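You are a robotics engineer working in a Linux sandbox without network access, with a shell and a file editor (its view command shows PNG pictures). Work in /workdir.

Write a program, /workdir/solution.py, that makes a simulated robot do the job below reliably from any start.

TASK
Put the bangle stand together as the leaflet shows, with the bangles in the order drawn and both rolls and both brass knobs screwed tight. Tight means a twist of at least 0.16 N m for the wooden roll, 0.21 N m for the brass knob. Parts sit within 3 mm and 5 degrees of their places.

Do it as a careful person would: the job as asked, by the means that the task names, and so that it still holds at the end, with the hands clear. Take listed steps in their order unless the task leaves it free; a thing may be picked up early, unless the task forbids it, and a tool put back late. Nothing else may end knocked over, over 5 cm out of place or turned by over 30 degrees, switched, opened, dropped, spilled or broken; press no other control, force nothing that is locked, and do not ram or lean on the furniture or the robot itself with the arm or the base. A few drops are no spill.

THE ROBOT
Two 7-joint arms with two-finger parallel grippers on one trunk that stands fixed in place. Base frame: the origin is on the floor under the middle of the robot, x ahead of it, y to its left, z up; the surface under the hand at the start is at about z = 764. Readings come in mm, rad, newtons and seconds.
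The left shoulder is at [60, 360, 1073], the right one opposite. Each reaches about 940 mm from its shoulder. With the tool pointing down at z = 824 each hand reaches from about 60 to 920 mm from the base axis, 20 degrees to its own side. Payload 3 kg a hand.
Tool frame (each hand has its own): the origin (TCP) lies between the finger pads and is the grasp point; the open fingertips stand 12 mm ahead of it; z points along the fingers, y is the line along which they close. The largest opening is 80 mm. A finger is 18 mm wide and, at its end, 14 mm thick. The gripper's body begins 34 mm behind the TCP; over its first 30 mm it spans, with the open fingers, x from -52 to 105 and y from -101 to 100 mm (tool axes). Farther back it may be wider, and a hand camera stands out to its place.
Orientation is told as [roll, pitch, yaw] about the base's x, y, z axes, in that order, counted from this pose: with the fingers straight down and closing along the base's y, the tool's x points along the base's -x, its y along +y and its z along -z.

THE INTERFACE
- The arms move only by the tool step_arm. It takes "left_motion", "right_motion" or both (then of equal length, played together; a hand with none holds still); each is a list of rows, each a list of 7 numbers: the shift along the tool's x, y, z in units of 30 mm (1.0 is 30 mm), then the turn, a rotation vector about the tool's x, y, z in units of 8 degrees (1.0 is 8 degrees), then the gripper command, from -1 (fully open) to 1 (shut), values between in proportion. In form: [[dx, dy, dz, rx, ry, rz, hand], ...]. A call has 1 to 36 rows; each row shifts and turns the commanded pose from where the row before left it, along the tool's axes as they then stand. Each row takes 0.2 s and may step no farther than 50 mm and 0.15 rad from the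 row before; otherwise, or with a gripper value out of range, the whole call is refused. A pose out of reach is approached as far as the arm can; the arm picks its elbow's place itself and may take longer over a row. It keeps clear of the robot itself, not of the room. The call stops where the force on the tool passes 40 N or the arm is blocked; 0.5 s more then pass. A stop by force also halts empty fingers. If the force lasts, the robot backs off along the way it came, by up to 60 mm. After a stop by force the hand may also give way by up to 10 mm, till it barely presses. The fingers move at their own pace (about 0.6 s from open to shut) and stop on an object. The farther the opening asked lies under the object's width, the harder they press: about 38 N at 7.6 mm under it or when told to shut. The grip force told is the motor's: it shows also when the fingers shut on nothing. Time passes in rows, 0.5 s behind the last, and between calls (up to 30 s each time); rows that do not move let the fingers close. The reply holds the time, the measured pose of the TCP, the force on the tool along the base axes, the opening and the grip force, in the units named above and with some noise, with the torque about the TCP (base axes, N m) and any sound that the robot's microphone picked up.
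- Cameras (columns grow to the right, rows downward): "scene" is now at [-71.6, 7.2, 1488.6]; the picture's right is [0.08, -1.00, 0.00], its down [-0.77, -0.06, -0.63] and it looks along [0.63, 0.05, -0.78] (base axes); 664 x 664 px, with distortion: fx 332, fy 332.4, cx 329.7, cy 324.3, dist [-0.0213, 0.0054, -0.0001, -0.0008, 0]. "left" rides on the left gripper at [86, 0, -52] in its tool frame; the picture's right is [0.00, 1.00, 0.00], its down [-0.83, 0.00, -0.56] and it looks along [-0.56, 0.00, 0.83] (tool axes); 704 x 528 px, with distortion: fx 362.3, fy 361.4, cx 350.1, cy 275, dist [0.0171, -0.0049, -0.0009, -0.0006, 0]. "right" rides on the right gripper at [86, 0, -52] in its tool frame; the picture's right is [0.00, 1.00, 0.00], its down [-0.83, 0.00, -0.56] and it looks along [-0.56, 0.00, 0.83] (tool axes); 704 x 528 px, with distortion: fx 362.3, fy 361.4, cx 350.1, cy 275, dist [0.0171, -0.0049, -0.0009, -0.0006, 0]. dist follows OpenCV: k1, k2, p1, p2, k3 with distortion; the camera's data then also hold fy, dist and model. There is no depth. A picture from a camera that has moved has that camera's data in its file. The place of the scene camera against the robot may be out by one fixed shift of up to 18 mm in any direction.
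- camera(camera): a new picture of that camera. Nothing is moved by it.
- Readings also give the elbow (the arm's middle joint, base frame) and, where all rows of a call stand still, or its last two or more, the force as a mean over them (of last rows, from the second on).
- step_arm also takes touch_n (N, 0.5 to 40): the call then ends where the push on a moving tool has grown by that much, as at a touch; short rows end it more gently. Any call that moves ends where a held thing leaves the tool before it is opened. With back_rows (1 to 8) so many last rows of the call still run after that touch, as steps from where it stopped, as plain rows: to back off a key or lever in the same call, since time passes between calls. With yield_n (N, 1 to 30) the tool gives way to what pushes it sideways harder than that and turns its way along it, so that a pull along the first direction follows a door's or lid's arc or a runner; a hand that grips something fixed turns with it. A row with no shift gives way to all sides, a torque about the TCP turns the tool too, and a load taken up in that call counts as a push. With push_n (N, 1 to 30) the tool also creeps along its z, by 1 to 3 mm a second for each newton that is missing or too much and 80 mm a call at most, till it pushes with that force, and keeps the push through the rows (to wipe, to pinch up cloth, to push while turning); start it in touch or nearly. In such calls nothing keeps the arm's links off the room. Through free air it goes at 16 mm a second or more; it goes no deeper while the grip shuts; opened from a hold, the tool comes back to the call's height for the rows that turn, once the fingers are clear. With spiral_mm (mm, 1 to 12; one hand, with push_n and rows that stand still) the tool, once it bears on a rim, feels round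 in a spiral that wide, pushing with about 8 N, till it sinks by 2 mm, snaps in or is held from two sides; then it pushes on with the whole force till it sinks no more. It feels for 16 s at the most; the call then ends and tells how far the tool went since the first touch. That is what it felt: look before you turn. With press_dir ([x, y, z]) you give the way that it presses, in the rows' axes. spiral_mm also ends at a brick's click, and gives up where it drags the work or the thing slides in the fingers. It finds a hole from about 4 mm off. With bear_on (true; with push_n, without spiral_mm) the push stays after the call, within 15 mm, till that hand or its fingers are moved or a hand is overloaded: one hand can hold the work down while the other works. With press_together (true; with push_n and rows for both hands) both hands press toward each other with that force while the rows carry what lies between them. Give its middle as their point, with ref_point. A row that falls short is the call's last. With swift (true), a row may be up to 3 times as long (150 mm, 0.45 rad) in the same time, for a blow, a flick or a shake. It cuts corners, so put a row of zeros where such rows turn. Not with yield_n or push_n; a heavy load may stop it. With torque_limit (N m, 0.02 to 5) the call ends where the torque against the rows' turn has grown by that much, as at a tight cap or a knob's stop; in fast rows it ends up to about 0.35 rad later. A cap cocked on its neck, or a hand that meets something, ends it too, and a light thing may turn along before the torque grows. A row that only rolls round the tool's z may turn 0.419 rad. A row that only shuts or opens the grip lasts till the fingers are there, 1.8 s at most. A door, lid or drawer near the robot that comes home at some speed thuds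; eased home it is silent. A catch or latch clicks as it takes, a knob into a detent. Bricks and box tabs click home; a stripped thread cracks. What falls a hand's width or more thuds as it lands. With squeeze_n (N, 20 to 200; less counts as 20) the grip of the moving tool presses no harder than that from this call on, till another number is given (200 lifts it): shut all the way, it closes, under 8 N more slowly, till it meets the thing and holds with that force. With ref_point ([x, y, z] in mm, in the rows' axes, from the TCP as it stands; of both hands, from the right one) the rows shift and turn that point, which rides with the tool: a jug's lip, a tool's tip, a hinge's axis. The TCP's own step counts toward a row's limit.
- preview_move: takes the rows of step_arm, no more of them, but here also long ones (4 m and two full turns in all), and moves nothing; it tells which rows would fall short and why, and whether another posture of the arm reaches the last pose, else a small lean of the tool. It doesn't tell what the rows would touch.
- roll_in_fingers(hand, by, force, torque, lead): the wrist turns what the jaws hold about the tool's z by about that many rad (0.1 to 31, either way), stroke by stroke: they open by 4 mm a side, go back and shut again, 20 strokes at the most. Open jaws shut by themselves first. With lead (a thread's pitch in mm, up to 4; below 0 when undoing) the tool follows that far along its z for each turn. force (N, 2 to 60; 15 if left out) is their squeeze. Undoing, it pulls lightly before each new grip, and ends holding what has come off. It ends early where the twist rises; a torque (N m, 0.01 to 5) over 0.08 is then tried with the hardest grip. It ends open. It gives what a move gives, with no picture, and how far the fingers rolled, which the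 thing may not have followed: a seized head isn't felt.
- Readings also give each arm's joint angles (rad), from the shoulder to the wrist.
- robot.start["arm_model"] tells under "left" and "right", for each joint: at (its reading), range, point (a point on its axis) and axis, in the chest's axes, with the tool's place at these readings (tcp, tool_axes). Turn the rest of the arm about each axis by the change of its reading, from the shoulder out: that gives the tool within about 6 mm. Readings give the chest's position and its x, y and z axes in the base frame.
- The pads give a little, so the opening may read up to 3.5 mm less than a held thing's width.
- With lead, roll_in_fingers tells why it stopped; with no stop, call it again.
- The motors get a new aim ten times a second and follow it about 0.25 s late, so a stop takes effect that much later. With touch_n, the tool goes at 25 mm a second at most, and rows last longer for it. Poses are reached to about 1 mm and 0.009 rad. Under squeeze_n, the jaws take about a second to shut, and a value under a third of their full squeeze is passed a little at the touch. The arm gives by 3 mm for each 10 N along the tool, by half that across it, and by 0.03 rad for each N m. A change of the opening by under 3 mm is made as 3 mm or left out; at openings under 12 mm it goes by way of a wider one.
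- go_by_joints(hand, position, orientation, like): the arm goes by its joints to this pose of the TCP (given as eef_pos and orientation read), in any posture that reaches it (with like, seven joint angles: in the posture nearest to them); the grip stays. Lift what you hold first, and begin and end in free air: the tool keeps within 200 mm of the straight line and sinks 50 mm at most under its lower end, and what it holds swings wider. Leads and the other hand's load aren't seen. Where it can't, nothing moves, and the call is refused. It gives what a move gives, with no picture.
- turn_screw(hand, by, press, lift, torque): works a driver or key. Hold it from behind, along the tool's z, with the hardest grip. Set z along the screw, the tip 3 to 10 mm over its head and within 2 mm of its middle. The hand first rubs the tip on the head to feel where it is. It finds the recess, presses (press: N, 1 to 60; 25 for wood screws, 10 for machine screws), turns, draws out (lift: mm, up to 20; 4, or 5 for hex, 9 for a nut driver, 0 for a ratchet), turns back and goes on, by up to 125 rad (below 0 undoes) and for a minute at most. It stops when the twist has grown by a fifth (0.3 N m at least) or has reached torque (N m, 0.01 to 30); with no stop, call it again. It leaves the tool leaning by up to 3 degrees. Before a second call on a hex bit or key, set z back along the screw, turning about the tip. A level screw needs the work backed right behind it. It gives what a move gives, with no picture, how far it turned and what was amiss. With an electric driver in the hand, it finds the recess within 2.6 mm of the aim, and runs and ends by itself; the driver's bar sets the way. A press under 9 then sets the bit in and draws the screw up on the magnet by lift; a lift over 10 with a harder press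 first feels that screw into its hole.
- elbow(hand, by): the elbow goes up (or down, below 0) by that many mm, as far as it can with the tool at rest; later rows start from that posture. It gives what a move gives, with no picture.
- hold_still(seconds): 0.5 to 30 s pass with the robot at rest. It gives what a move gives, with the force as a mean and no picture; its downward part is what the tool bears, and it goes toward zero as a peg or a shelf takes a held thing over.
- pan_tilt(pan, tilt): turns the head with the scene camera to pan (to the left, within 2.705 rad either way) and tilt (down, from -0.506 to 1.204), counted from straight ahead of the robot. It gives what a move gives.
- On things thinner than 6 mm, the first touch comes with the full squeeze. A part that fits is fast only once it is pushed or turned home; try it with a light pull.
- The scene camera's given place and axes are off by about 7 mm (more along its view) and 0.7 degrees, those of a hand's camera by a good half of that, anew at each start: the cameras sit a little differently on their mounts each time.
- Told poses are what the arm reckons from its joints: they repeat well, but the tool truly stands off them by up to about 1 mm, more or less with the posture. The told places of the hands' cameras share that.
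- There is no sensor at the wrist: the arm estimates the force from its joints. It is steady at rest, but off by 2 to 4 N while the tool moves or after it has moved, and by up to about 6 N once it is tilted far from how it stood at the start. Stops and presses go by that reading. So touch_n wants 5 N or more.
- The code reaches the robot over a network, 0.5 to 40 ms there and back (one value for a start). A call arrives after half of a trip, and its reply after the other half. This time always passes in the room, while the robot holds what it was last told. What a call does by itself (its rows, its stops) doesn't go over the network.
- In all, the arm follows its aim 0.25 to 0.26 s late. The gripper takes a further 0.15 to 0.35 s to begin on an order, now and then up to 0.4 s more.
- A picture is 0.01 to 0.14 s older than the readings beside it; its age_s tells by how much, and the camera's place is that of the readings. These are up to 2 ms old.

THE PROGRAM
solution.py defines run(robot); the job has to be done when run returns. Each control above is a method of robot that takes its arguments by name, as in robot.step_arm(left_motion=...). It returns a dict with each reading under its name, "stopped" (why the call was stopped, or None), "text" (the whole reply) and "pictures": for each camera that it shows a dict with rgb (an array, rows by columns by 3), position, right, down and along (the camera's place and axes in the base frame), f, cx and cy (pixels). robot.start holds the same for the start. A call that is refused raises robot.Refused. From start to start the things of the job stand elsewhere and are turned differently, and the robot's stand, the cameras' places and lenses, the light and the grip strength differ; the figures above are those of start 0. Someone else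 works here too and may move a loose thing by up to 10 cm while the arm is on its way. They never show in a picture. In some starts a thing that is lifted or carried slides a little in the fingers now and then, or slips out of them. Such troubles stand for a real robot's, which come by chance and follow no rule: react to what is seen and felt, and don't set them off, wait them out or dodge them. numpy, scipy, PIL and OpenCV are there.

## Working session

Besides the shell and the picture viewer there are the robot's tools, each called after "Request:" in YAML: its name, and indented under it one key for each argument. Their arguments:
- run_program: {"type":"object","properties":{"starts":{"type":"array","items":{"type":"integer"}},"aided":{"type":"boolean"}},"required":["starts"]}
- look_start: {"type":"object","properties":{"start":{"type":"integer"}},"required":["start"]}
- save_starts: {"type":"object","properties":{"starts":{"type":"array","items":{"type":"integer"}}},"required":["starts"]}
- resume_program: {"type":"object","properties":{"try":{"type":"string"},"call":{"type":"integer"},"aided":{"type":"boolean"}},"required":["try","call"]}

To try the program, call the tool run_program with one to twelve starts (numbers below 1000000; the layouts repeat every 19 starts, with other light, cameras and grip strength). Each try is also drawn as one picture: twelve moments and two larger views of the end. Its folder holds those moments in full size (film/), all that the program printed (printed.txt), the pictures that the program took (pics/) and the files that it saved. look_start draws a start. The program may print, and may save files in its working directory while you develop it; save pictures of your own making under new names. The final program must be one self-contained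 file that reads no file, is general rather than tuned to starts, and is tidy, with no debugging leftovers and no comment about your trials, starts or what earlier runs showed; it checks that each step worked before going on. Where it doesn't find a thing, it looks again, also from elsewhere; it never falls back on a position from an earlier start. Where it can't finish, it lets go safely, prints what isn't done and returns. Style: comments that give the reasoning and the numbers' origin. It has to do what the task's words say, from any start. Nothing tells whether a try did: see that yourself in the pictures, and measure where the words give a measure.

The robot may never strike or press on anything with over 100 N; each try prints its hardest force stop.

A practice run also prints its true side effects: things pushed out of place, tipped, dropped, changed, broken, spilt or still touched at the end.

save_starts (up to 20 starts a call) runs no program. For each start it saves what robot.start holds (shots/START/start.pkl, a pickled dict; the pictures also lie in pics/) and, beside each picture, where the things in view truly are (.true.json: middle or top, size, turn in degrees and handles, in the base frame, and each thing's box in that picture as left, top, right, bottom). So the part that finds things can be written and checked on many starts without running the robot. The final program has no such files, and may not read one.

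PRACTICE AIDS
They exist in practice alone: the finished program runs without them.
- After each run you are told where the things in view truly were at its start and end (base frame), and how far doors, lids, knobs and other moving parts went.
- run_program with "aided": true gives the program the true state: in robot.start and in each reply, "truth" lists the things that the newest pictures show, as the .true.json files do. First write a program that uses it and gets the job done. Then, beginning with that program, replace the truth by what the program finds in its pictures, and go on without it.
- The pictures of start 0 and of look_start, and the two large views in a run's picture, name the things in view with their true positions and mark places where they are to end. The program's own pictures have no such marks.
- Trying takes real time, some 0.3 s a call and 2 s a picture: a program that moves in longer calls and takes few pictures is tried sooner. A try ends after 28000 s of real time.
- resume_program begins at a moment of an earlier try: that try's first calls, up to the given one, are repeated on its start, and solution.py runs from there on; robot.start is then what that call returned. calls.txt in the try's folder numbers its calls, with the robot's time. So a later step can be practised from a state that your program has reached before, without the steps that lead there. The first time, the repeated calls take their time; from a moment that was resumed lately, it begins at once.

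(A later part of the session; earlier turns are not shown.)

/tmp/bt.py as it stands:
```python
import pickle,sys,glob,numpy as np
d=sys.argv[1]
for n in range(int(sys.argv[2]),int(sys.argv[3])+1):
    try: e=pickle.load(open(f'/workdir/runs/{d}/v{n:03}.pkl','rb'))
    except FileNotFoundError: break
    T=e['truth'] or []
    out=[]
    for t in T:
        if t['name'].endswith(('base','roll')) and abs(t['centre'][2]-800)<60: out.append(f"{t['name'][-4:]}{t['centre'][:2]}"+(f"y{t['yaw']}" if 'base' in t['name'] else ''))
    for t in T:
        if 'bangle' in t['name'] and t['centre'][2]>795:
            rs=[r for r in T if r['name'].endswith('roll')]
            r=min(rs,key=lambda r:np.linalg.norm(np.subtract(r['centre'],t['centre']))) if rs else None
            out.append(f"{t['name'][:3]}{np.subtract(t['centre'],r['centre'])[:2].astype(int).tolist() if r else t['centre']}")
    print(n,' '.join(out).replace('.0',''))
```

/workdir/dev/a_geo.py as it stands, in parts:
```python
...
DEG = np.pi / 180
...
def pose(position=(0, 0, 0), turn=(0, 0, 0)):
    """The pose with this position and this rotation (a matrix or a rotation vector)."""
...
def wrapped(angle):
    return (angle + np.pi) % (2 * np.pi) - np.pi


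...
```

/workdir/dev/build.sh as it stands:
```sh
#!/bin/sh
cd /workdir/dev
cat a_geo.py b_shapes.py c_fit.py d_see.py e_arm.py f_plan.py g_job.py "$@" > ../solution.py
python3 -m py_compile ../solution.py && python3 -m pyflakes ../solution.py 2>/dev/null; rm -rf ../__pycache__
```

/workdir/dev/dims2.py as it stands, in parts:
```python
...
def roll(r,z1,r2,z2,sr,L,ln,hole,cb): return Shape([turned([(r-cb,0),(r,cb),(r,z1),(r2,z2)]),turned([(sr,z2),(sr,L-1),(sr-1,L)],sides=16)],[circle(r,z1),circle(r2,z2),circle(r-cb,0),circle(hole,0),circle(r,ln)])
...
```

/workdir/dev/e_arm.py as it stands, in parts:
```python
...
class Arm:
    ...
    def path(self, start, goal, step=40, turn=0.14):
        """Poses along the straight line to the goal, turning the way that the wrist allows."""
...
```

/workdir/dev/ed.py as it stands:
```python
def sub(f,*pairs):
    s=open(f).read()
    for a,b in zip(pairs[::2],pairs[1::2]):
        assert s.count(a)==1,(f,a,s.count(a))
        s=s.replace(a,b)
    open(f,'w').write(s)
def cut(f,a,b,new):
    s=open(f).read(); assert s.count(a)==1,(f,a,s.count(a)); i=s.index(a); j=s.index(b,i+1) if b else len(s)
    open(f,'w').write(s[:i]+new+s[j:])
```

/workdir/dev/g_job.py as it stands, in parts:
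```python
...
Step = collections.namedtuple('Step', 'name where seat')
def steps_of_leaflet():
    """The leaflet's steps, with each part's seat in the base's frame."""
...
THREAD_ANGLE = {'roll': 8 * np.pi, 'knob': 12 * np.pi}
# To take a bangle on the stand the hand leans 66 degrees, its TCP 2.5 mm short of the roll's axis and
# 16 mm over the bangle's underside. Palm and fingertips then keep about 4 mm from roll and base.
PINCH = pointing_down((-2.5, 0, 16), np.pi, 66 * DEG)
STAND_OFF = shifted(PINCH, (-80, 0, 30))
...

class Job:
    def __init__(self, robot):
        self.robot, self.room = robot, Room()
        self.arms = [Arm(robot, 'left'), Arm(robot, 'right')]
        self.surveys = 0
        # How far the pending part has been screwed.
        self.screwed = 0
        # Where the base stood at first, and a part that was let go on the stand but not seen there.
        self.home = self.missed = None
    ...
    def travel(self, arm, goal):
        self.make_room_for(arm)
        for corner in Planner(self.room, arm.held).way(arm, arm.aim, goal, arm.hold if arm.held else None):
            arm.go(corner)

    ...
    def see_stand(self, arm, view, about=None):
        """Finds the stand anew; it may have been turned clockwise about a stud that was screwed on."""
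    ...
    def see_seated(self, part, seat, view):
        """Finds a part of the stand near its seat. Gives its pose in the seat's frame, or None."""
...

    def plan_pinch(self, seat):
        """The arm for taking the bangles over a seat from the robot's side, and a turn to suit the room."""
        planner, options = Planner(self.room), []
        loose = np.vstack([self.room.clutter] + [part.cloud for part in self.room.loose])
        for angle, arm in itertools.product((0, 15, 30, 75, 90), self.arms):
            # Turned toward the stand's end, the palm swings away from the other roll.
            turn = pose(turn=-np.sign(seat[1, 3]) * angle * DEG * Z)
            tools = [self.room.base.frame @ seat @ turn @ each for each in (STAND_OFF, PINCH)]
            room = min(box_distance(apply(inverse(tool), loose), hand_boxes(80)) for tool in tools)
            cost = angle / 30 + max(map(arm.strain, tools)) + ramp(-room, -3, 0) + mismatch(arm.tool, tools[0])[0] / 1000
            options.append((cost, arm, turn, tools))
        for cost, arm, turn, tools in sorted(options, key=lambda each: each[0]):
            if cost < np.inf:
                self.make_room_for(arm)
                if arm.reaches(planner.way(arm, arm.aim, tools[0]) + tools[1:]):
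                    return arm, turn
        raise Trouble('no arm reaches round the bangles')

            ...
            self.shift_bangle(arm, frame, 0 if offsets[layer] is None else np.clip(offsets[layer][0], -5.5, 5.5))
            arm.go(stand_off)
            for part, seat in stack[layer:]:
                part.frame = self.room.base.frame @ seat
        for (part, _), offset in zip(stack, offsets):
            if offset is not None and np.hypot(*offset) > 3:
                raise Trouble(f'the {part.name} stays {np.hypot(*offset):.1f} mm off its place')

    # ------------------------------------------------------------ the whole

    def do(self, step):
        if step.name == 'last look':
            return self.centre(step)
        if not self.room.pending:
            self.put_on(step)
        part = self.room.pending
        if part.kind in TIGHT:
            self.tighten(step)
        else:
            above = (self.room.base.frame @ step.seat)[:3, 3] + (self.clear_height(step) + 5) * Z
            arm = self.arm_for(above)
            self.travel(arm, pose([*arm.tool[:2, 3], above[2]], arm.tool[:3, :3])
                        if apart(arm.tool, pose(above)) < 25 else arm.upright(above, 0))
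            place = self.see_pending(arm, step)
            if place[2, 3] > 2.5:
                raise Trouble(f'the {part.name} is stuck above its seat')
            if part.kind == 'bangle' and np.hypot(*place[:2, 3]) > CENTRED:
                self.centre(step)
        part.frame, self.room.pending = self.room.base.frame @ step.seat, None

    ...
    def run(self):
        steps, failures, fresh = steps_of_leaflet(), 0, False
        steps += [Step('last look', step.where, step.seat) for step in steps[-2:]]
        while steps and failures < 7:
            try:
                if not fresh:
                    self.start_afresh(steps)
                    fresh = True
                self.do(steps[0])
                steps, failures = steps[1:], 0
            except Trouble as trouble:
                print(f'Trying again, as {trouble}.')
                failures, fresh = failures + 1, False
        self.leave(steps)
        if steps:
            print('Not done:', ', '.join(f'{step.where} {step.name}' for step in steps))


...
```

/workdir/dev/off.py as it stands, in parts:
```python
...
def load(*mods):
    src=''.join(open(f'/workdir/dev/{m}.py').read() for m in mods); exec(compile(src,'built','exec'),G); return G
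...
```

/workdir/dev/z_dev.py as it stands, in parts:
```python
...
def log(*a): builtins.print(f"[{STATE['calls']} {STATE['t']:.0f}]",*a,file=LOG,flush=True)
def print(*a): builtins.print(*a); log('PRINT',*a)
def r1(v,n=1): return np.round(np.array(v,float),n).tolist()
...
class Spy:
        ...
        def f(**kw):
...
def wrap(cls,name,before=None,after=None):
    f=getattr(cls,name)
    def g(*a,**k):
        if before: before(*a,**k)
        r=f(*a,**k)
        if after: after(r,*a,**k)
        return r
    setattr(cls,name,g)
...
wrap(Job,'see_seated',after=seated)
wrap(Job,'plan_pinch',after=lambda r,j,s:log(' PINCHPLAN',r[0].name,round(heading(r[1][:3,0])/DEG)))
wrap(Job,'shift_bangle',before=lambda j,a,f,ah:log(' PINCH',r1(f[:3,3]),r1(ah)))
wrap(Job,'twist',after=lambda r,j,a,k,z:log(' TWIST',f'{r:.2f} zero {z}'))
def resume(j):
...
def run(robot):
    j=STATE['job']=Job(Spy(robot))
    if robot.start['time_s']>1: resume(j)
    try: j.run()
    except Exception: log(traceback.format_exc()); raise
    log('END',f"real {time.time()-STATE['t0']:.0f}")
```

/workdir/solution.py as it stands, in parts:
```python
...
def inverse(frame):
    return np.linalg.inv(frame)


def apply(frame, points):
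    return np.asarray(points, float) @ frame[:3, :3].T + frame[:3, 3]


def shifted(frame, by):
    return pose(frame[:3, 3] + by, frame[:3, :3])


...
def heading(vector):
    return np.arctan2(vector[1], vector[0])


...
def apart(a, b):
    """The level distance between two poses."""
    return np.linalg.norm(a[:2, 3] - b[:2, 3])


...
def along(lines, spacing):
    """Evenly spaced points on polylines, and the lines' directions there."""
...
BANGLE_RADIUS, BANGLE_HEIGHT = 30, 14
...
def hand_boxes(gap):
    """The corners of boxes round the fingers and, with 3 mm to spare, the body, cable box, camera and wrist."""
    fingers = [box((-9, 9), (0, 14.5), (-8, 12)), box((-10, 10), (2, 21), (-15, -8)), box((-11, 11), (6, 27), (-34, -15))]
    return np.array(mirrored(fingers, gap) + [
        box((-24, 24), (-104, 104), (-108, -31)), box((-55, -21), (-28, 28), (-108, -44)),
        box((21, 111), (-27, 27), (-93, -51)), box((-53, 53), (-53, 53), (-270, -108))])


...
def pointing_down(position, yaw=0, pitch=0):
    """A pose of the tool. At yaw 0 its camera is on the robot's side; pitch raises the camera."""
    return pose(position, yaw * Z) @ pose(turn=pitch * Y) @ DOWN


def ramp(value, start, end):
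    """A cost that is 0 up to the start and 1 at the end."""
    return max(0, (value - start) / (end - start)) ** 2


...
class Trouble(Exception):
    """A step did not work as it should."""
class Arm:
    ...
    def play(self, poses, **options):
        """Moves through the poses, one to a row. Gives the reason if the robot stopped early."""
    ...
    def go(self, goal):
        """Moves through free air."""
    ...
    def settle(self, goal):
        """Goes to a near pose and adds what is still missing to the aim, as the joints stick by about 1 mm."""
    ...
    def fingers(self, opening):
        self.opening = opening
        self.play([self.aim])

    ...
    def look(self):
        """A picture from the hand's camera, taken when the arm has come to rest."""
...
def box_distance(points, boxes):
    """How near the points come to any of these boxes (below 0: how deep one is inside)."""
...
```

View /workdir/v/m.png

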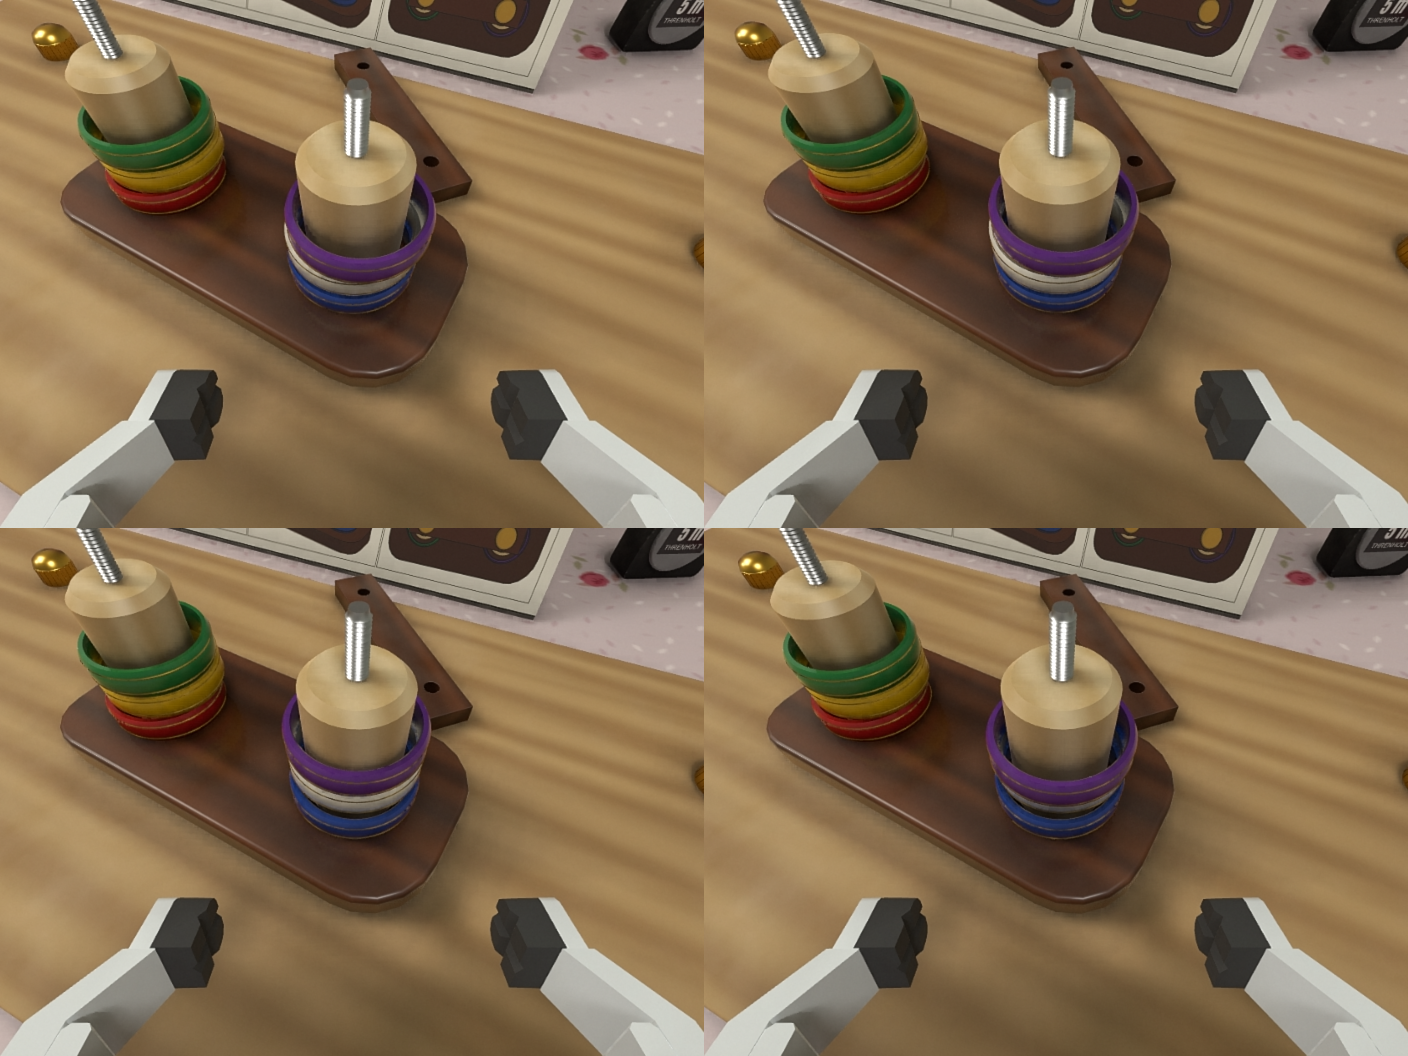

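```bash
cd /workdir; ls runs | tr '\n' ' '; cat dev/ex5.py | head -80
```

```text
002_start0 003_start18 004_start1 004_start10 004_start11 004_start15 004_start2 004_start3 004_start4 004_start5 004_start6 004_start7 004_start8 004_start9 005_start8 006_start18 006_start37 006_start56 006_start75 007_start18 007_start37 007_start56 007_start75 008_start18 008_start37 008_start56 008_start75 009_start100 009_start101 009_start103 009_start110 009_start95 009_start96 009_start97 009_start98 010_start95 010_start96 010_start97 010_start98 011_start23 011_start26 011_start28 011_start33 012_start26 013_start26 import os,re
def run(robot):
    b=Bot(robot); h='left'
    log(os.getcwd())
    m=re.search(r'start(\d+)',os.getcwd())
    if m: var=int(m.group(1))//19%4
    else:
        var=0
        while True:
            try: os.mkdir(f'/tmp/var_{int(time.time()//100)}_{var}'); break
            except FileExistsError: var+=1
    log('VAR',var)
    base=np.array(things(robot.start,'bangle stand base')[0]['centre'])
    roll=np.array([t for t in things(robot.start,'wooden roll') if t['tilt']==0][0]['centre'])
    b.move('right',[450,-400,1000],down())
    def tr(*n):
        r=b.call('camera',camera=h); show(r,*n); return r
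    def rows(rs,**k):
        r=b.call('step_arm',left_motion=[[float(x) for x in q] for q in rs],**k); log(round(b.dt,1),brief(r,h),r['left_joint angles']); return r
    def turn(a,per,g,**k):
        n=int(np.ceil(abs(a)/per)); return rows([[0,0,0,0,0,np.degrees(a/n)/8,g]]*n,**k)
    b.move(h,[*roll[:2],920],down()); r=b.hand(h,70)
    b.move(h,[*roll[:2],836],down(),step=20)
    r=b.hand(h,0,squeeze_n=30); log(brief(r,h))
    r=b.move(h,[*roll[:2],900],down())
    st=base[:2]+[0,60]+[[0,0],[2,0],[0,3],[0,0]][var]
    b.move(h,[*st,900],down()); b.move(h,[*st,872],down()); b.move(h,[*st,871],down())
    r=b.move(h,[*st,850],down(),step=2,touch_n=5); log(brief(r,h)); tr('roll','base')
    if var==2: rows([[0,0,0,0,0,0,1]]*3,push_n=10,spiral_mm=5)
    else: rows([[0,0,0,0,0,0,1]]*6,push_n=10)
    tr('roll','base')
    op=1-54/40
    rows([[0,0,0,0,0,0,op]]); tr('roll','base')
    if var==3:
        for name,dz in (('blue',1.5),('purple',5),('yellow',7)):
            p=b.pose(h)[0]; b.grip[h]=op; b.move(h,[*p[:2],930],down()); b.hand(h,80)
            c=things(robot.start,name+' bangle')[0]['centre']
            b.move(h,[*c[:2],930],down()); b.move(h,[*c[:2],800],down()); b.move(h,[*c[:2],785+dz],down())
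            r=b.hand(h,0,squeeze_n=20); log(brief(r,h)); b.move(h,[*c[:2],930],down())
            q=[t for t in tr(name)['truth']]
            b.move(h,[*st,930],down()); r=b.move(h,[*st,895],down()); tr(name,'roll')
            r=b.move(h,[*st,848],down(),step=5,touch_n=5); log(brief(r,h)); b.move(h,b.pose(h)[0]+[0,0,2],down());tr(name,'roll')
            r=b.hand(h,72); log(brief(r,h)); tr('bangle','roll')
        return
    total=0
    for i in range(9):
        q7=b.last['left_joint angles'][6]
        turn(-(1.9-q7),0.41,op)
        rows([[0,0,0,0,0,0,1]],squeeze_n=20)
        q0=b.last['left_joint angles'][6]
        if var==1: rows([[0,0,2/30,0,0,0,1]])
        r=turn(5.3,0.41 if i<4 else 0.15,1,torque_limit=0.1)
        total+=q0-r['left_joint angles'][6]; log('total',total)
        tr('roll','base')
        if r['stopped'] and i>=3: break
        rows([[0,0,(-0.96 if var==1 else 1.04)/30,0,0,0,op]])
    log('seat')
    rows([[0,0,0,0,0,0,1]]*3)
    rows([[0,0,0,0,0,0,op]]);rows([[0,0,0,0,0,0,op]]*3); tr('roll','base')
    turn(-(0.5-b.last['left_joint angles'][6]),0.41,op)
    for tq in (0.15,0.2,0.3,0.4,0.6,0.8,1.1,1.5):
        log('TQ',tq)
        if var==2:
            r=b.call('roll_in_fingers',hand=h,by=0.8,force=20,torque=tq,lead=1.25); log(brief(r,h)); tr('roll','base')
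            if tq>=0.4: break
            continue
        rows([[0,0,0,0,0,0,1]],squeeze_n=60)
        if var==1: rows([[0,0,5/30,0,0,0,1]])
        rows([[0,0,0,0,0,0,1]]*2)
        turn(0.36,0.02,1,torque_limit=tq)
        rows([[0,0,0,0,0,0,1]]*3); tr('roll','base')
        if var==1: rows([[0,0,-5/30,0,0,0,1]])
        rows([[0,0,0,0,0,0,op]]);rows([[0,0,0,0,0,0,op]]*3); tr('roll','base')
        if var==0 and tq>=0.4: break
```

```bash
cd /workdir; ls runs/013_start26 | head -20; ls runs/013_start26/pics | wc -l; ls runs/013_start26/pics | tail -8; tail -30 runs/013_start26/calls.txt | cut -c1-200
```

```text
calls.txt
film
film.png
log.txt
pics
printed.txt
solution.py
v001.pkl
v002.pkl
v003.pkl
v004.pkl
v005.pkl
v006.pkl
v007.pkl
v008.pkl
v009.pkl
v010.pkl
v011.pkl
v012.pkl
v013.pkl
96
755_left.json
755_left.png
765_left.json
765_left.png
775_left.json
775_left.png
790_left.json
790_left.png
711 1009.5 s step_arm
712 1010.2 s step_arm
713 1013.0 s step_arm
714 1013.7 s step_arm
715 1013.7 s camera
716 1015.1 s step_arm
717 1016.4 s step_arm
718 1017.1 s step_arm
719 1019.0 s step_arm
720 1023.5 s step_arm
721 1024.4 s step_arm
722 1025.8 s step_arm
723 1026.5 s step_arm
724 1027.2 s step_arm
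725 1027.3 s camera
726 1028.6 s step_arm
727 1029.7 s step_arm
728 1031.0 s step_arm
729 1032.4 s step_arm
730 1033.7 s step_arm
731 1035.0 s step_arm
732 1036.3 s step_arm
733 1037.7 s step_arm
734 1039.0 s step_arm
735 1040.4 s step_arm
736 1041.7 s step_arm
737 1042.4 s step_arm
738 1043.2 s step_arm
739 1043.9 s step_arm
740 1043.9 s camera
```

```bash
cd /workdir; sed -n 1,62p runs/013_start26/log.txt | sed -E 's/ q \[[^]]*\]//' | cut -c1-200; cat dev/resume.txt; python /tmp/bt.py 013_start26 1 5
```

```text
[0 0] STEP red bangle left real 1
[1 535]    . r 1 2s  [604.7, -20.2, 903.1] F [1.1, 1.0, 0.2] Tz -0.02 g 70.3 0.1  
[2 536]    . r 1 1s  [604.7, -20.2, 903.2] F [1.1, 1.0, 0.2] Tz -0.02 g 70.3 0.1  
[3 536]   look 1 r[604.7, -20.2, 903.2] sw[-0.0, -0.0] roll0.04
[3 536]     fit 0.59 moved[-0.6, 0.5, -1.1] 0.2deg base@[602.5, -79.2, 787.9] lean0.1 err[-0.5, 0.8, -1.1] tilt0 yaw-90.0 hd-0.4
[3 536]     fit 0.58 moved[0.0, -0.3, 0.5] 0.1deg rolls hd-0.4
[3 536]     fit 0.69 moved[4.4, -1.4, 0.1] 0.0deg bangle@[607.3, -22.8, 799.3] lean0.2 err[-0.7, 0.2, -0.7] tilt0 yaw-55.0 
[3 536]   SEATED red bangle [4.4, -1.4, 0.1] true [5.0, -1.0]
[3 536]  ONSTAND red bangle [4.4, -1.4, 0.1] lean0.0 screwed0.00
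[4 536]  PINCHPLAN right -30
[5 538]    . r 1 2s  [604.8, -20.0, 904.1] F [1.2, -0.1, -0.6] Tz 0.02 g 80.0 0.0  
[6 541]    . r 15 6s  [531.0, 20.9, 837.7] F [1.8, -1.8, 1.8] Tz 0.2 g 80.0 0.0  
[7 542]    . r 1 1s  [530.9, 20.9, 838.1] F [2.4, -2.1, 2.1] Tz 0.13 g 80.0 0.0  
[8 542]   look 2 r[530.9, 20.9, 838.1] sw[-33.0, -57.0] roll-0.15
[8 542]     fit 0.56 moved[1.5, 1.2, -0.5] 0.4deg base@[604.0, -78.3, 788.5] lean0.3 err[1.0, 1.7, -0.5] tilt0 yaw-90.0 hd-0.1
[8 542]     fit 0.58 moved[-0.5, 0.5, 0.4] 0.3deg rolls hd0.2
[8 542]     fit 0.60 moved[5.5, -1.9, 0.1] 0.0deg bangle@[608.7, -21.7, 800.1] lean0.2 err[0.7, 1.3, 0.1] tilt0 yaw-55.0 
[8 542]   SEATED red bangle [5.5, -1.9, 0.1] true [5.0, -1.0]
[8 542]  PINCH [603.3, -19.8, 792.9] 5.5
[9 544]    . r 2 2s  [573.5, -2.0, 814.6] F [-0.7, 0.2, 1.9] Tz 0.11 g 80.0 0.0  
[10 546]    . r 9 5s {'touch_n': 8} [599.4, -17.8, 809.2] F [-0.3, -0.2, 1.0] Tz 0.26 g 80.0 0.1  
[11 547]    . r 1 5s  [601.0, -18.7, 809.4] F [0.8, -1.8, 3.1] Tz 0.21 g 57.1 38.3  
[12 548]    . r 1 4s  [595.6, -15.7, 809.3] F [2.0, -2.2, 0.4] Tz 0.04 g 57.1 37.8  
[13 548]    . r 1 3s  [596.4, -15.7, 809.4] F [0.7, -2.5, 0.3] Tz 0.12 g 57.1 37.3  
[14 550]    . r 1 3s  [596.5, -15.7, 809.4] F [0.9, -2.7, -0.1] Tz 0.12 g 80.0 0.1  
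[15 550]    . r 1 1s  [573.0, -2.5, 814.9] F [0.3, -0.3, 1.2] Tz 0.04 g 80.0 0.1  
[16 551]    . r 2 1s  [531.4, 20.1, 837.1] F [1.1, -2.8, -0.6] Tz 0.19 g 80.0 0.0  
[17 552]    . r 1 1s  [531.3, 20.5, 837.0] F [0.6, -2.7, -0.2] Tz 0.2 g 80.0 0.0  
[18 552]   look 3 r[531.3, 20.5, 837.0] sw[-34.0, -57.0] roll-0.15
[18 552]     fit 0.55 moved[6.1, -4.7, -0.5] 2.8deg base@[609.7, -82.5, 788.5] lean0.3 err[1.7, 1.5, -0.5] tilt0 yaw-93.0 hd-2.6
[18 552]     fit 0.59 moved[-0.5, 0.4, 0.4] 0.2deg rolls hd-2.3
[18 552]     fit 0.63 moved[-2.9, 1.9, -0.0] 0.0deg bangle@[608.6, -22.1, 799.8] lean0.3 err[0.6, 1.9, -0.2] tilt0 yaw-48.0 
[18 552]   SEATED red bangle [-2.9, 1.8, 0.0] true [-3.1, 1.9]
[18 552]  PINCH [611.4, -24.1, 792.8] -3.5
[19 553]    . r 2 2s  [578.7, -3.5, 815.1] F [0.7, -0.3, 0.8] Tz 0.13 g 80.0 0.2  
[20 556]    . r 9 3s {'touch_n': 8} [605.6, -21.0, 807.6] F [-0.3, -1.8, 0.8] Tz 0.33 g 80.0 0.0  
[21 557]    . r 1 2s  [605.6, -20.9, 807.8] F [0.0, -1.9, 0.1] Tz 0.33 g 57.3 38.1  
[22 558]    . r 1 2s  [607.2, -22.3, 809.1] F [0.1, -0.5, 1.5] Tz 0.23 g 57.3 37.6  
[23 558]    . r 1 3s  [608.6, -21.6, 809.5] F [0.2, -0.8, 1.5] Tz 0.28 g 57.3 37.7  
[24 559]    . r 1 4s  [608.7, -21.9, 809.1] F [-0.9, -0.1, 2.5] Tz 0.24 g 57.3 38.0  
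[25 560]    . r 1 4s  [608.6, -23.1, 809.3] F [-0.1, -0.2, 2.2] Tz 0.19 g 57.3 38.2  
[26 561]    . r 1 4s  [609.3, -23.0, 809.1] F [1.3, -1.9, 2.6] Tz 0.19 g 57.3 38.0  
[27 562]    . r 1 4s  [609.3, -23.1, 809.1] F [1.5, -2.4, 2.3] Tz 0.2 g 80.0 0.1  
[28 562]    . r 1 2s  [578.2, -4.0, 813.6] F [1.4, -3.3, 1.0] Tz 0.17 g 80.0 0.1  
[29 563]    . r 2 1s  [531.1, 21.0, 837.3] F [1.3, -1.8, 0.8] Tz 0.21 g 80.0 0.0  
[30 564]    . r 1 2s  [531.0, 21.1, 837.3] F [1.0, -1.6, 1.0] Tz 0.24 g 80.0 0.0  
[31 564]   look 4 r[531.0, 21.1, 837.3] sw[-34.0, -57.0] roll-0.15
[31 564]     fit 0.56 moved[1.4, -1.4, -0.5] 1.0deg base@[610.7, -83.4, 788.5] lean0.3 err[0.7, 1.6, -0.5] tilt0 yaw-94.0 hd-3.3
[31 564]     fit 0.61 moved[-0.6, 0.5, 0.4] 0.3deg rolls hd-3.0
[31 564]     fit 0.64 moved[-1.0, 1.1, -0.0] 0.0deg bangle@[612.0, -23.8, 800.0] lean0.2 err[1.0, 1.2, -0.0] tilt0 yaw-48.0 
[31 564]   SEATED red bangle [-1.1, 1.1, -0.0] true [-2.1, 1.9]
[31 564] DONE base@[610.1, -82.9, 789.0] lean0.2 err[0.1, 2.1, -0.0] tilt0 yaw-94.0 | red bangle@[613.1, -24.9, 800.0] lean0.2 err[2.1, 0.1, -0.0] tilt0 yaw-48.0
[31 564] STEP blue bangle right real 80
[32 564]  direct blue bangle [604.0, 108.0, 780.0] r[604.3, 108.0, 787.7] sw[0.0, 0.0] roll0.89
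[33 565]    . r 1 1s  [531.0, 21.1, 837.3] F [1.0, -1.7, 0.9] Tz 0.24 g 69.9 0.0  
[34 568]    . r 11 4s  [603.6, 108.3, 867.3] F [1.5, -1.9, -0.7] Tz 0.21 g 69.9 0.0  
[35 569]    . r 1 1s  [603.5, 108.3, 867.3] F [1.2, -1.9, -0.9] Tz 0.2 g 69.9 0.0  
[36 569]   look 5 r[603.5, 108.3, 867.3] sw[0.0, -0.0] roll0.89
[36 569]     fit 0.64 moved[1.0, -0.4, -1.6] 0.3deg bangle@[605.3, 107.6, 778.4] lean0.2 err[0.3, 0.6, -1.6] tilt0 yaw-89.0 
[36 569]     fit 0.68 moved[-0.4, 0.4, -3.8] 1.5deg bangle@[605.0, 108.0, 777.6] lean0.5 err[-0.0, 1.0, -2.4] tilt0 yaw-89.0 
[36 569]     fit 0.67 moved[0.6, 0.0, -2.2] 1.7deg bangle@[604.9, 108.0, 777.5] lean0.5 err[-0.1, 1.0, -2.5] tilt0 yaw-89.0 
[36 569]     fit 0.64 moved[0.5, -0.4, -0.8] 0.2deg bangle@[608.3, 202.2, 779.2] lean0.2 err[0.3, 0.2, -0.8] tilt0 yaw-89.0 
011_start26 43 2 300
1 base[603, -80]y-90 roll[602, -138] roll[603, -22] red[5, -1] ban[325, 41]
2 base[603, -80]y-90 roll[602, -138] roll[603, -22] red[5, -1] ban[325, 41]
3 base[608, -84]y-93 roll[605, -142] roll[611, -26] red[-3, 2] ban[317, 45]
4 base[610, -85]y-94 roll[606, -143] roll[613, -27] red[-2, 2] ban[315, 46]
5 base[610, -85]y-94 roll[606, -143] roll[613, -27] red[-2, 2] ban[315, 46]
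```

```bash
cd /workdir; export OMP_NUM_THREADS=1; ls shots/0 shots/0/pics; cat > /tmp/pa.py <<'E'
import sys,json,glob; sys.path.insert(0,'/workdir/dev')
from off import *
g=load('a_geo','b_shapes','c_fit','d_see','e_arm','f_plan','g_job'); globals().update({k:v for k,v in g.items() if not k.startswith('__')})
class R: pass
for s in range(19):
    r=R(); r.start=pickle.load(open(f'/workdir/shots/{s}/start.pkl','rb'))
    arms=[Arm(r,'left'),Arm(r,'right')]
    T=json.load(open(glob.glob(f'/workdir/shots/{s}/pics/*scene.true.json')[0])); T=T if isinstance(T,list) else T['things']
    b=[t for t in T if t['name'].endswith('base')][0]
    if s==0: print([t for t in T if 'red' in t['name']])
    yaw=wrapped(2*np.radians(b['yaw']+90))/2
    base=pose([*b['centre'][:2],773],yaw*Z)
    out=f"{s:2} {b['centre'][:2]} {yaw/DEG:4.0f} "
    for y in (58,-58):
        for a in (15,30,45,105,120,135):
            tools=[base@pose((0,y,20))@pose(turn=-np.sign(y)*a*DEG*Z)@e for e in (STAND_OFF,PINCH)]
            c=[max(map(arm.strain,tools)) for arm in arms]
            out+=f" {'LR'[int(np.argmin(c))]}{min(c):4.1f}"
        out+=' |'
    print(out)
E
python /tmp/pa.py
```

```text
shots/0:
pics
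start.pkl

shots/0/pics:
000_left.json
000_left.png
000_left.true.json
000_right.json
000_right.png
000_right.true.json
000_scene.json
000_scene.png
000_scene.true.json
[{'name': 'red bangle', 'centre': [610.0, -110.0, 780.0], 'size': [60.0, 60.0, 14.0], 'yaw': -90.0, 'tilt': 0, 'foot_top_z': [773.0, 787.0], 'box': [381, 286, 403, 304]}]
 0 [595.0, 70.0]    0  R 0.4 R 0.0 R 0.5 L 0.0 L 0.0 L 0.2 | L inf L 0.3 L 0.0 R 0.1 R 0.0 R 0.4 |
 1 [545.0, 20.0]    0  R 0.7 R 0.0 R 0.0 L 0.0 L 0.0 L 0.0 | L 1.1 L 0.0 L 0.0 R 0.0 R 0.0 R 0.0 |
 2 [595.0, -30.0]    0  R 1.3 R 0.1 R 0.0 L 0.0 L 0.0 L 0.3 | L 0.7 L 0.0 L 0.0 R 0.0 R 0.0 R 0.2 |
 3 [545.0, 20.0]    0  R 0.7 R 0.0 R 0.0 L 0.0 L 0.0 L 0.0 | L 1.1 L 0.0 L 0.0 R 0.0 R 0.0 R 0.0 |
 4 [545.0, -30.0]    0  R 1.2 R 0.0 R 0.0 L 0.1 L 0.0 L 0.0 | L 0.6 L 0.0 L 0.0 R 0.0 R 0.0 R 0.0 |
 5 [645.0, 20.0]    0  R 0.8 R 0.0 R 0.2 L 0.0 L 0.0 L inf | L 1.1 L 0.1 L 0.0 R 0.0 R 0.1 L inf |
 6 [595.0, 20.0]    0  R 0.8 R 0.0 R 0.0 L 0.0 L 0.0 L 0.2 | L 1.2 L 0.0 L 0.0 R 0.0 R 0.0 R 0.2 |
 7 [594.0, -73.0]    1  L inf R 0.4 R 0.0 L 0.1 L 0.0 L 0.3 | L 0.3 L 0.0 L 0.6 R 0.0 R 0.0 R 0.2 |
 8 [695.0, -80.0]    0  L inf R 0.4 R 0.0 L 0.0 L inf L inf | L 0.3 L 0.5 L inf R 0.0 R 0.8 L inf |
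 9 [645.0, 20.0]    0  R 0.8 R 0.0 R 0.2 L 0.0 L 0.0 L inf | L 1.1 L 0.1 L 0.0 R 0.0 R 0.1 L inf |
10 [693.0, -26.0]    1  R 1.1 R 0.2 R 0.0 L 0.0 L 0.7 L inf | L 0.6 L 0.0 L 0.8 R 0.0 R 0.9 L inf |
11 [692.0, -28.0]    1  R 1.1 R 0.2 R 0.0 L 0.0 L 0.6 L inf | L 0.6 L 0.0 L 0.8 R 0.0 R 0.8 L inf |
12 [595.0, -30.0]    0  R 1.3 R 0.1 R 0.0 L 0.0 L 0.0 L 0.3 | L 0.7 L 0.0 L 0.0 R 0.0 R 0.0 R 0.2 |
13 [532.0, -134.0]   -1  L inf R 0.5 R 0.0 L 0.3 L 0.0 L 0.0 | L 0.1 L 0.0 L inf R 0.0 R 0.0 R 0.0 |
14 [595.0, 20.0]    0  R 0.8 R 0.0 R 0.0 L 0.0 L 0.0 L 0.2 | L 1.2 L 0.0 L 0.0 R 0.0 R 0.0 R 0.2 |
15 [545.0, -30.0]    0  R 1.2 R 0.0 R 0.0 L 0.1 L 0.0 L 0.0 | L 0.6 L 0.0 L 0.0 R 0.0 R 0.0 R 0.0 |
16 [545.0, -30.0]    0  R 1.2 R 0.0 R 0.0 L 0.1 L 0.0 L 0.0 | L 0.6 L 0.0 L 0.0 R 0.0 R 0.0 R 0.0 |
17 [645.0, -80.0]    0  L inf R 0.4 R 0.0 L 0.0 L 0.1 L inf | L 0.4 L 0.1 L inf R 0.0 R 0.0 L inf |
18 [545.0, 20.0]    0  R 0.7 R 0.0 R 0.0 L 0.0 L 0.0 L 0.0 | L 1.1 L 0.0 L 0.0 R 0.0 R 0.0 R 0.0 |
```

```bash
cd /workdir/dev; cat ed.py; cat > /tmp/e1.py <<'E'
import sys; sys.path.insert(0,'/workdir/dev')
from ed import *
cut('g_job.py','# To take a bangle on the stand','class Job:','''# To reach round the bangles on the stand the hand leans 66 degrees, its TCP 3 mm short of the roll's axis.
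# From these heights over the base the pads cover the lower two bangles and the upper two, while
# the hand keeps about 3 mm from base, roll and bar.
PINCHES = [pointing_down((-3, 0, height), np.pi, 66 * DEG) for height in (17, 28)]
STAND_OFF = shifted(PINCHES[0], (-80, 0, 30))
# The pictures measure a bangle's place to about 0.7 mm; this keeps it within the 3 mm allowed.
CENTRED = 2.2


''')
cut('g_job.py','    def plan_pinch(self, seat):','    # ------------------------------------------------------------ the whole','''    def plan_pinches(self, seat):
        """Two ways to reach round the bangles over a seat, about at right angles: (arm, turn of the seat)."""
        room, options = self.room, []
        others = np.vstack([room.clutter] + [part.cloud for part in (room.leaflet, *room.loose) if part])
        # The angles count from the robot's side toward the stand's end; below 15 the palm would meet the other roll.
        for angle, arm in itertools.product(np.arange(15, 136, 7.5), self.arms):
            turn = pose(turn=-np.sign(seat[1, 3]) * angle * DEG * Z)
            tools = [room.base.frame @ seat @ turn @ each for each in (STAND_OFF, *PINCHES)]
            clearance = min(box_distance(apply(inverse(tool), others), hand_boxes(80)) for tool in tools)
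            cost = max(map(arm.strain, tools)) + ramp(-clearance, -3, 0) + 0.1 * (apart(arm.tool, tools[0]) > 200)
            if cost < np.inf and clearance > -3:
                options.append((cost, angle, arm, turn))
        pairs = [(a[0] + b[0] + abs(b[1] - a[1] - 90) / 8, (a[2:], b[2:]))
                 for a, b in itertools.combinations(options, 2) if 65 < b[1] - a[1] < 100]
        if not pairs:
            raise Trouble('no arm reaches round the bangles')
        pairs = [pair for _, pair in sorted(pairs, key=lambda each: each[0])]
        return pairs[self.surveys % 2 * self.troubled % len(pairs)]

    def pinch(self, arm, seat, layers):
        """Closes the fingers to just over the bangles' width, which centres them along the fingers' line.

        The lower ones come first, as they take the upper ones along. Gives a view of the result.
        """
        arm.fingers(80)
        self.travel(arm, self.room.base.frame @ seat @ STAND_OFF)
        self.see_stand(arm, arm.look())
        frame = self.room.base.frame @ seat
        near = frame @ shifted(PINCHES[0], (-32, 0, 6))
        arm.go(near)
        stop = arm.play(arm.path(near, frame @ PINCHES[0], 4), touch_n=8)
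        for tool in [] if stop else PINCHES[:layers - 1 or 1]:
            arm.settle(frame @ tool)
            arm.fingers(2 * BANGLE_RADIUS)
            arm.fingers(80)
        arm.go(shifted(arm.tool, -32 * frame[:3, 0]))
        arm.go(frame @ STAND_OFF)
        if stop:
            raise Trouble('the fingers did not get round the bangles')
        view = arm.look()
        self.see_stand(arm, view)
        return view

    def centre(self, side):
        """Centres the bangles on one roll by a pinch from two sides, and checks it on the top one."""
        stack = [(part, step.seat) for part, step in zip(self.room.built, steps_of_leaflet())
                 if part.kind == 'bangle' and step.where == side]
        for _ in range(3):
            for arm, turn in self.plan_pinches(stack[0][1]):
                view = self.pinch(arm, stack[0][1] @ turn, len(stack))
            for part, seat in stack:
                part.frame = self.room.base.frame @ seat
            place = self.see_seated(*stack[-1], view)
            if place is not None and np.hypot(*place[:2, 3]) < CENTRED:
                return
        raise Trouble(f'the {side} bangles do not come to the middle')

''')
sub('g_job.py',"""        pairs = [pair for _, pair in sorted(pairs, key=lambda each: each[0])]
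        return pairs[self.surveys % 2 * self.troubled % len(pairs)]
""","""        return min(pairs, key=lambda each: each[0])[1]
""","""        if step.name == 'last look':
            return self.centre(step)
""","""        if step.name == 'centring of the bangles':
            return self.centre(step.where)
""","""                self.centre(step)
""","""                self.centre(step.where)
""","""        steps += [Step('last look', step.where, step.seat) for step in steps[-2:]]
""","""        # Screwing the knobs on jolts the stand, which shifts the loose bangles on it.
        steps += [Step('centring of the bangles', step.where, step.seat) for step in steps[-2:]]
""")
sub('z_dev.py',"""wrap(Job,'plan_pinch',after=lambda r,j,s:log(' PINCHPLAN',r[0].name,round(heading(r[1][:3,0])/DEG)))
wrap(Job,'shift_bangle',before=lambda j,a,f,ah:log(' PINCH',r1(f[:3,3]),r1(ah)))
""","""wrap(Job,'plan_pinches',after=lambda r,j,s:log(' PINCHPLAN',[(a.name,round(heading(t[:3,0])/DEG)) for a,t in r]))
def stand_truth():
    T=STATE['truth'] or []; rs=[t for t in T if t['name'].endswith('roll') and t['tilt']<20 and 830<t['centre'][2]<850]; out=[f"{t['name'][-4:]}{t['centre'][:2]}"+f"t{t['tilt']}"*bool(t['tilt']) for t in rs]
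    for t in T:
        if t['name'].endswith(' bangle') and t['centre'][2]>795 and rs:
            r=min(rs,key=lambda r:np.linalg.norm(np.subtract(r['centre'],t['centre']))); out.append(f"{t['name'][:3]}{np.subtract(t['centre'],r['centre'])[:2].astype(int).tolist()}"+f"t{t['tilt']}"*bool(t['tilt']))
    return ' '.join(out).replace('.0','').replace(', ',',')
wrap(Job,'pinch',after=lambda r,j,*a:log(' PINCHED',stand_truth()))
def peek(tag):
    if STATE.get('peek'): STATE['job'].robot.camera(camera='scene'); log('  PEEK',tag,stand_truth())
wrap(Arm,'fingers',before=lambda a,o:peek(f'before {o}') if o<45 and STATE['job'].room.pending else None,after=lambda r,a,o:peek(f'after {o}') if o<45 and STATE['job'].room.pending else None)
""","""    if robot.start['time_s']>1: resume(j)
""","""    if robot.start['time_s']>1: resume(j); STATE['peek']=True
""")
E
python /tmp/e1.py; ./build.sh z_dev.py; echo "011_start26 43 2 2000" > resume.txt; grep -n "def centre" -A3 ../solution.py | head
```

```text
def sub(f,*pairs):
    s=open(f).read()
    for a,b in zip(pairs[::2],pairs[1::2]):
        assert s.count(a)==1,(f,a,s.count(a))
        s=s.replace(a,b)
    open(f,'w').write(s)
def cut(f,a,b,new):
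    s=open(f).read(); assert s.count(a)==1,(f,a,s.count(a)); i=s.index(a); j=s.index(b,i+1) if b else len(s)
    open(f,'w').write(s[:i]+new+s[j:])
1549:    def centre(self, side):
1550-        """Centres the bangles on one roll by a pinch from two sides, and checks it on the top one."""
1551-        stack = [(part, step.seat) for part, step in zip(self.room.built, steps_of_leaflet())
1552-                 if part.kind == 'bangle' and step.where == side]
```

Request:
resume_program:
  try: "011_start26"
  call: 328
  aided: true

```text
start 26: the program ran to its end; ended at 1850 s after 915 calls; force stops 0; side effects: none; picture: runs/014_start26/film.png
truly, at the start (base frame, mm): bangle stand base middle [594.0, -73.0, 789.0], turned -89.0 degrees; top bar middle [737.0, -104.0, 779.0], turned 49.0 degrees; red bangle middle [613.0, -252.0, 780.0], turned -89.0 degrees; yellow bangle middle [513.0, 201.0, 780.0], turned -89.0 degrees; green bangle middle [530.0, -379.0, 780.0], turned -168.0 degrees; blue bangle middle [605.0, 108.0, 780.0], turned -89.0 degrees; white bangle middle [484.0, -250.0, 780.0], turned -103.0 degrees; purple bangle middle [608.0, 203.0, 780.0], turned -89.0 degrees; wooden roll middle [709.0, 49.0, 794.0], turned -141.0 degrees; wooden roll middle [769.0, -259.0, 794.0], turned -13.0 degrees; brass knob middle [698.0, 180.0, 783.0], turned -89.0 degrees; brass knob middle [709.0, -320.0, 783.0], turned -89.0 degrees; bangle stand kit board middle [629.0, -72.0, 768.0], turned -89.0 degrees; bangle stand leaflet middle [928.0, 19.0, 897.0], turned -88.0 degrees; rubber mallet middle [710.0, -550.0, 793.0], turned 6.0 degrees; right tool box catch middle [688.0, -727.0, 896.0], turned to 0.0 degrees (shut 0.0,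 open 100.0)
truly, at the end (base frame, mm): bangle stand base middle [600.0, -150.0, 789.0], turned -110.0 degrees; top bar middle [601.0, -149.0, 865.0], turned 70.0 degrees; red bangle middle [616.0, -98.0, 800.0], turned -74.0 degrees; yellow bangle middle [616.0, -99.0, 814.0], turned -97.0 degrees; green bangle middle [621.0, -96.0, 828.0], turned -170.0 degrees; blue bangle middle [585.0, -203.0, 800.0], turned -75.0 degrees; white bangle middle [583.0, -202.0, 814.0], turned -122.0 degrees; purple bangle middle [584.0, -205.0, 828.0], turned 172.0 degrees; wooden roll middle [580.0, -205.0, 838.0], turned -105.0 degrees; wooden roll middle [620.0, -96.0, 838.0], turned 97.0 degrees; brass knob middle [620.0, -96.0, 882.0], turned -56.0 degrees; brass knob middle [552.0, -336.0, 783.0], turned -51.0 degrees; yellow t-shirt middle [426.0, -728.0, 775.0], its own corners (two of the hem, then the upper outer ends) [[536.0, -700.0, 777.0], [535.0, -775.0, 772.0], [456.0, -794.0, 773.0], [455.0, -664.0, 775.0]], the middle of its top edge [538.0, -723.0, 773.0], 29% lying open
truly, parts that move: right tool box catch turns from 0 (shut) to 100 (open) degrees: 0 at the start, 0 to 0 on the way, 0 at the end
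The left knob took a twist of 0.36 N m.
Trying again, as the stand is not where it was.
Trying again, as the knob has slid in the fingers.
Trying again, as the stand is not where it was.
Trying again, as the knob does not go onto its stud.
Trying again, as the stand is not where it was.
Trying again, as the stand is not where it was.
Trying again, as the knob does not go onto its stud.
Not done: right knob, left centring of the bangles, right centring of the bangles
```

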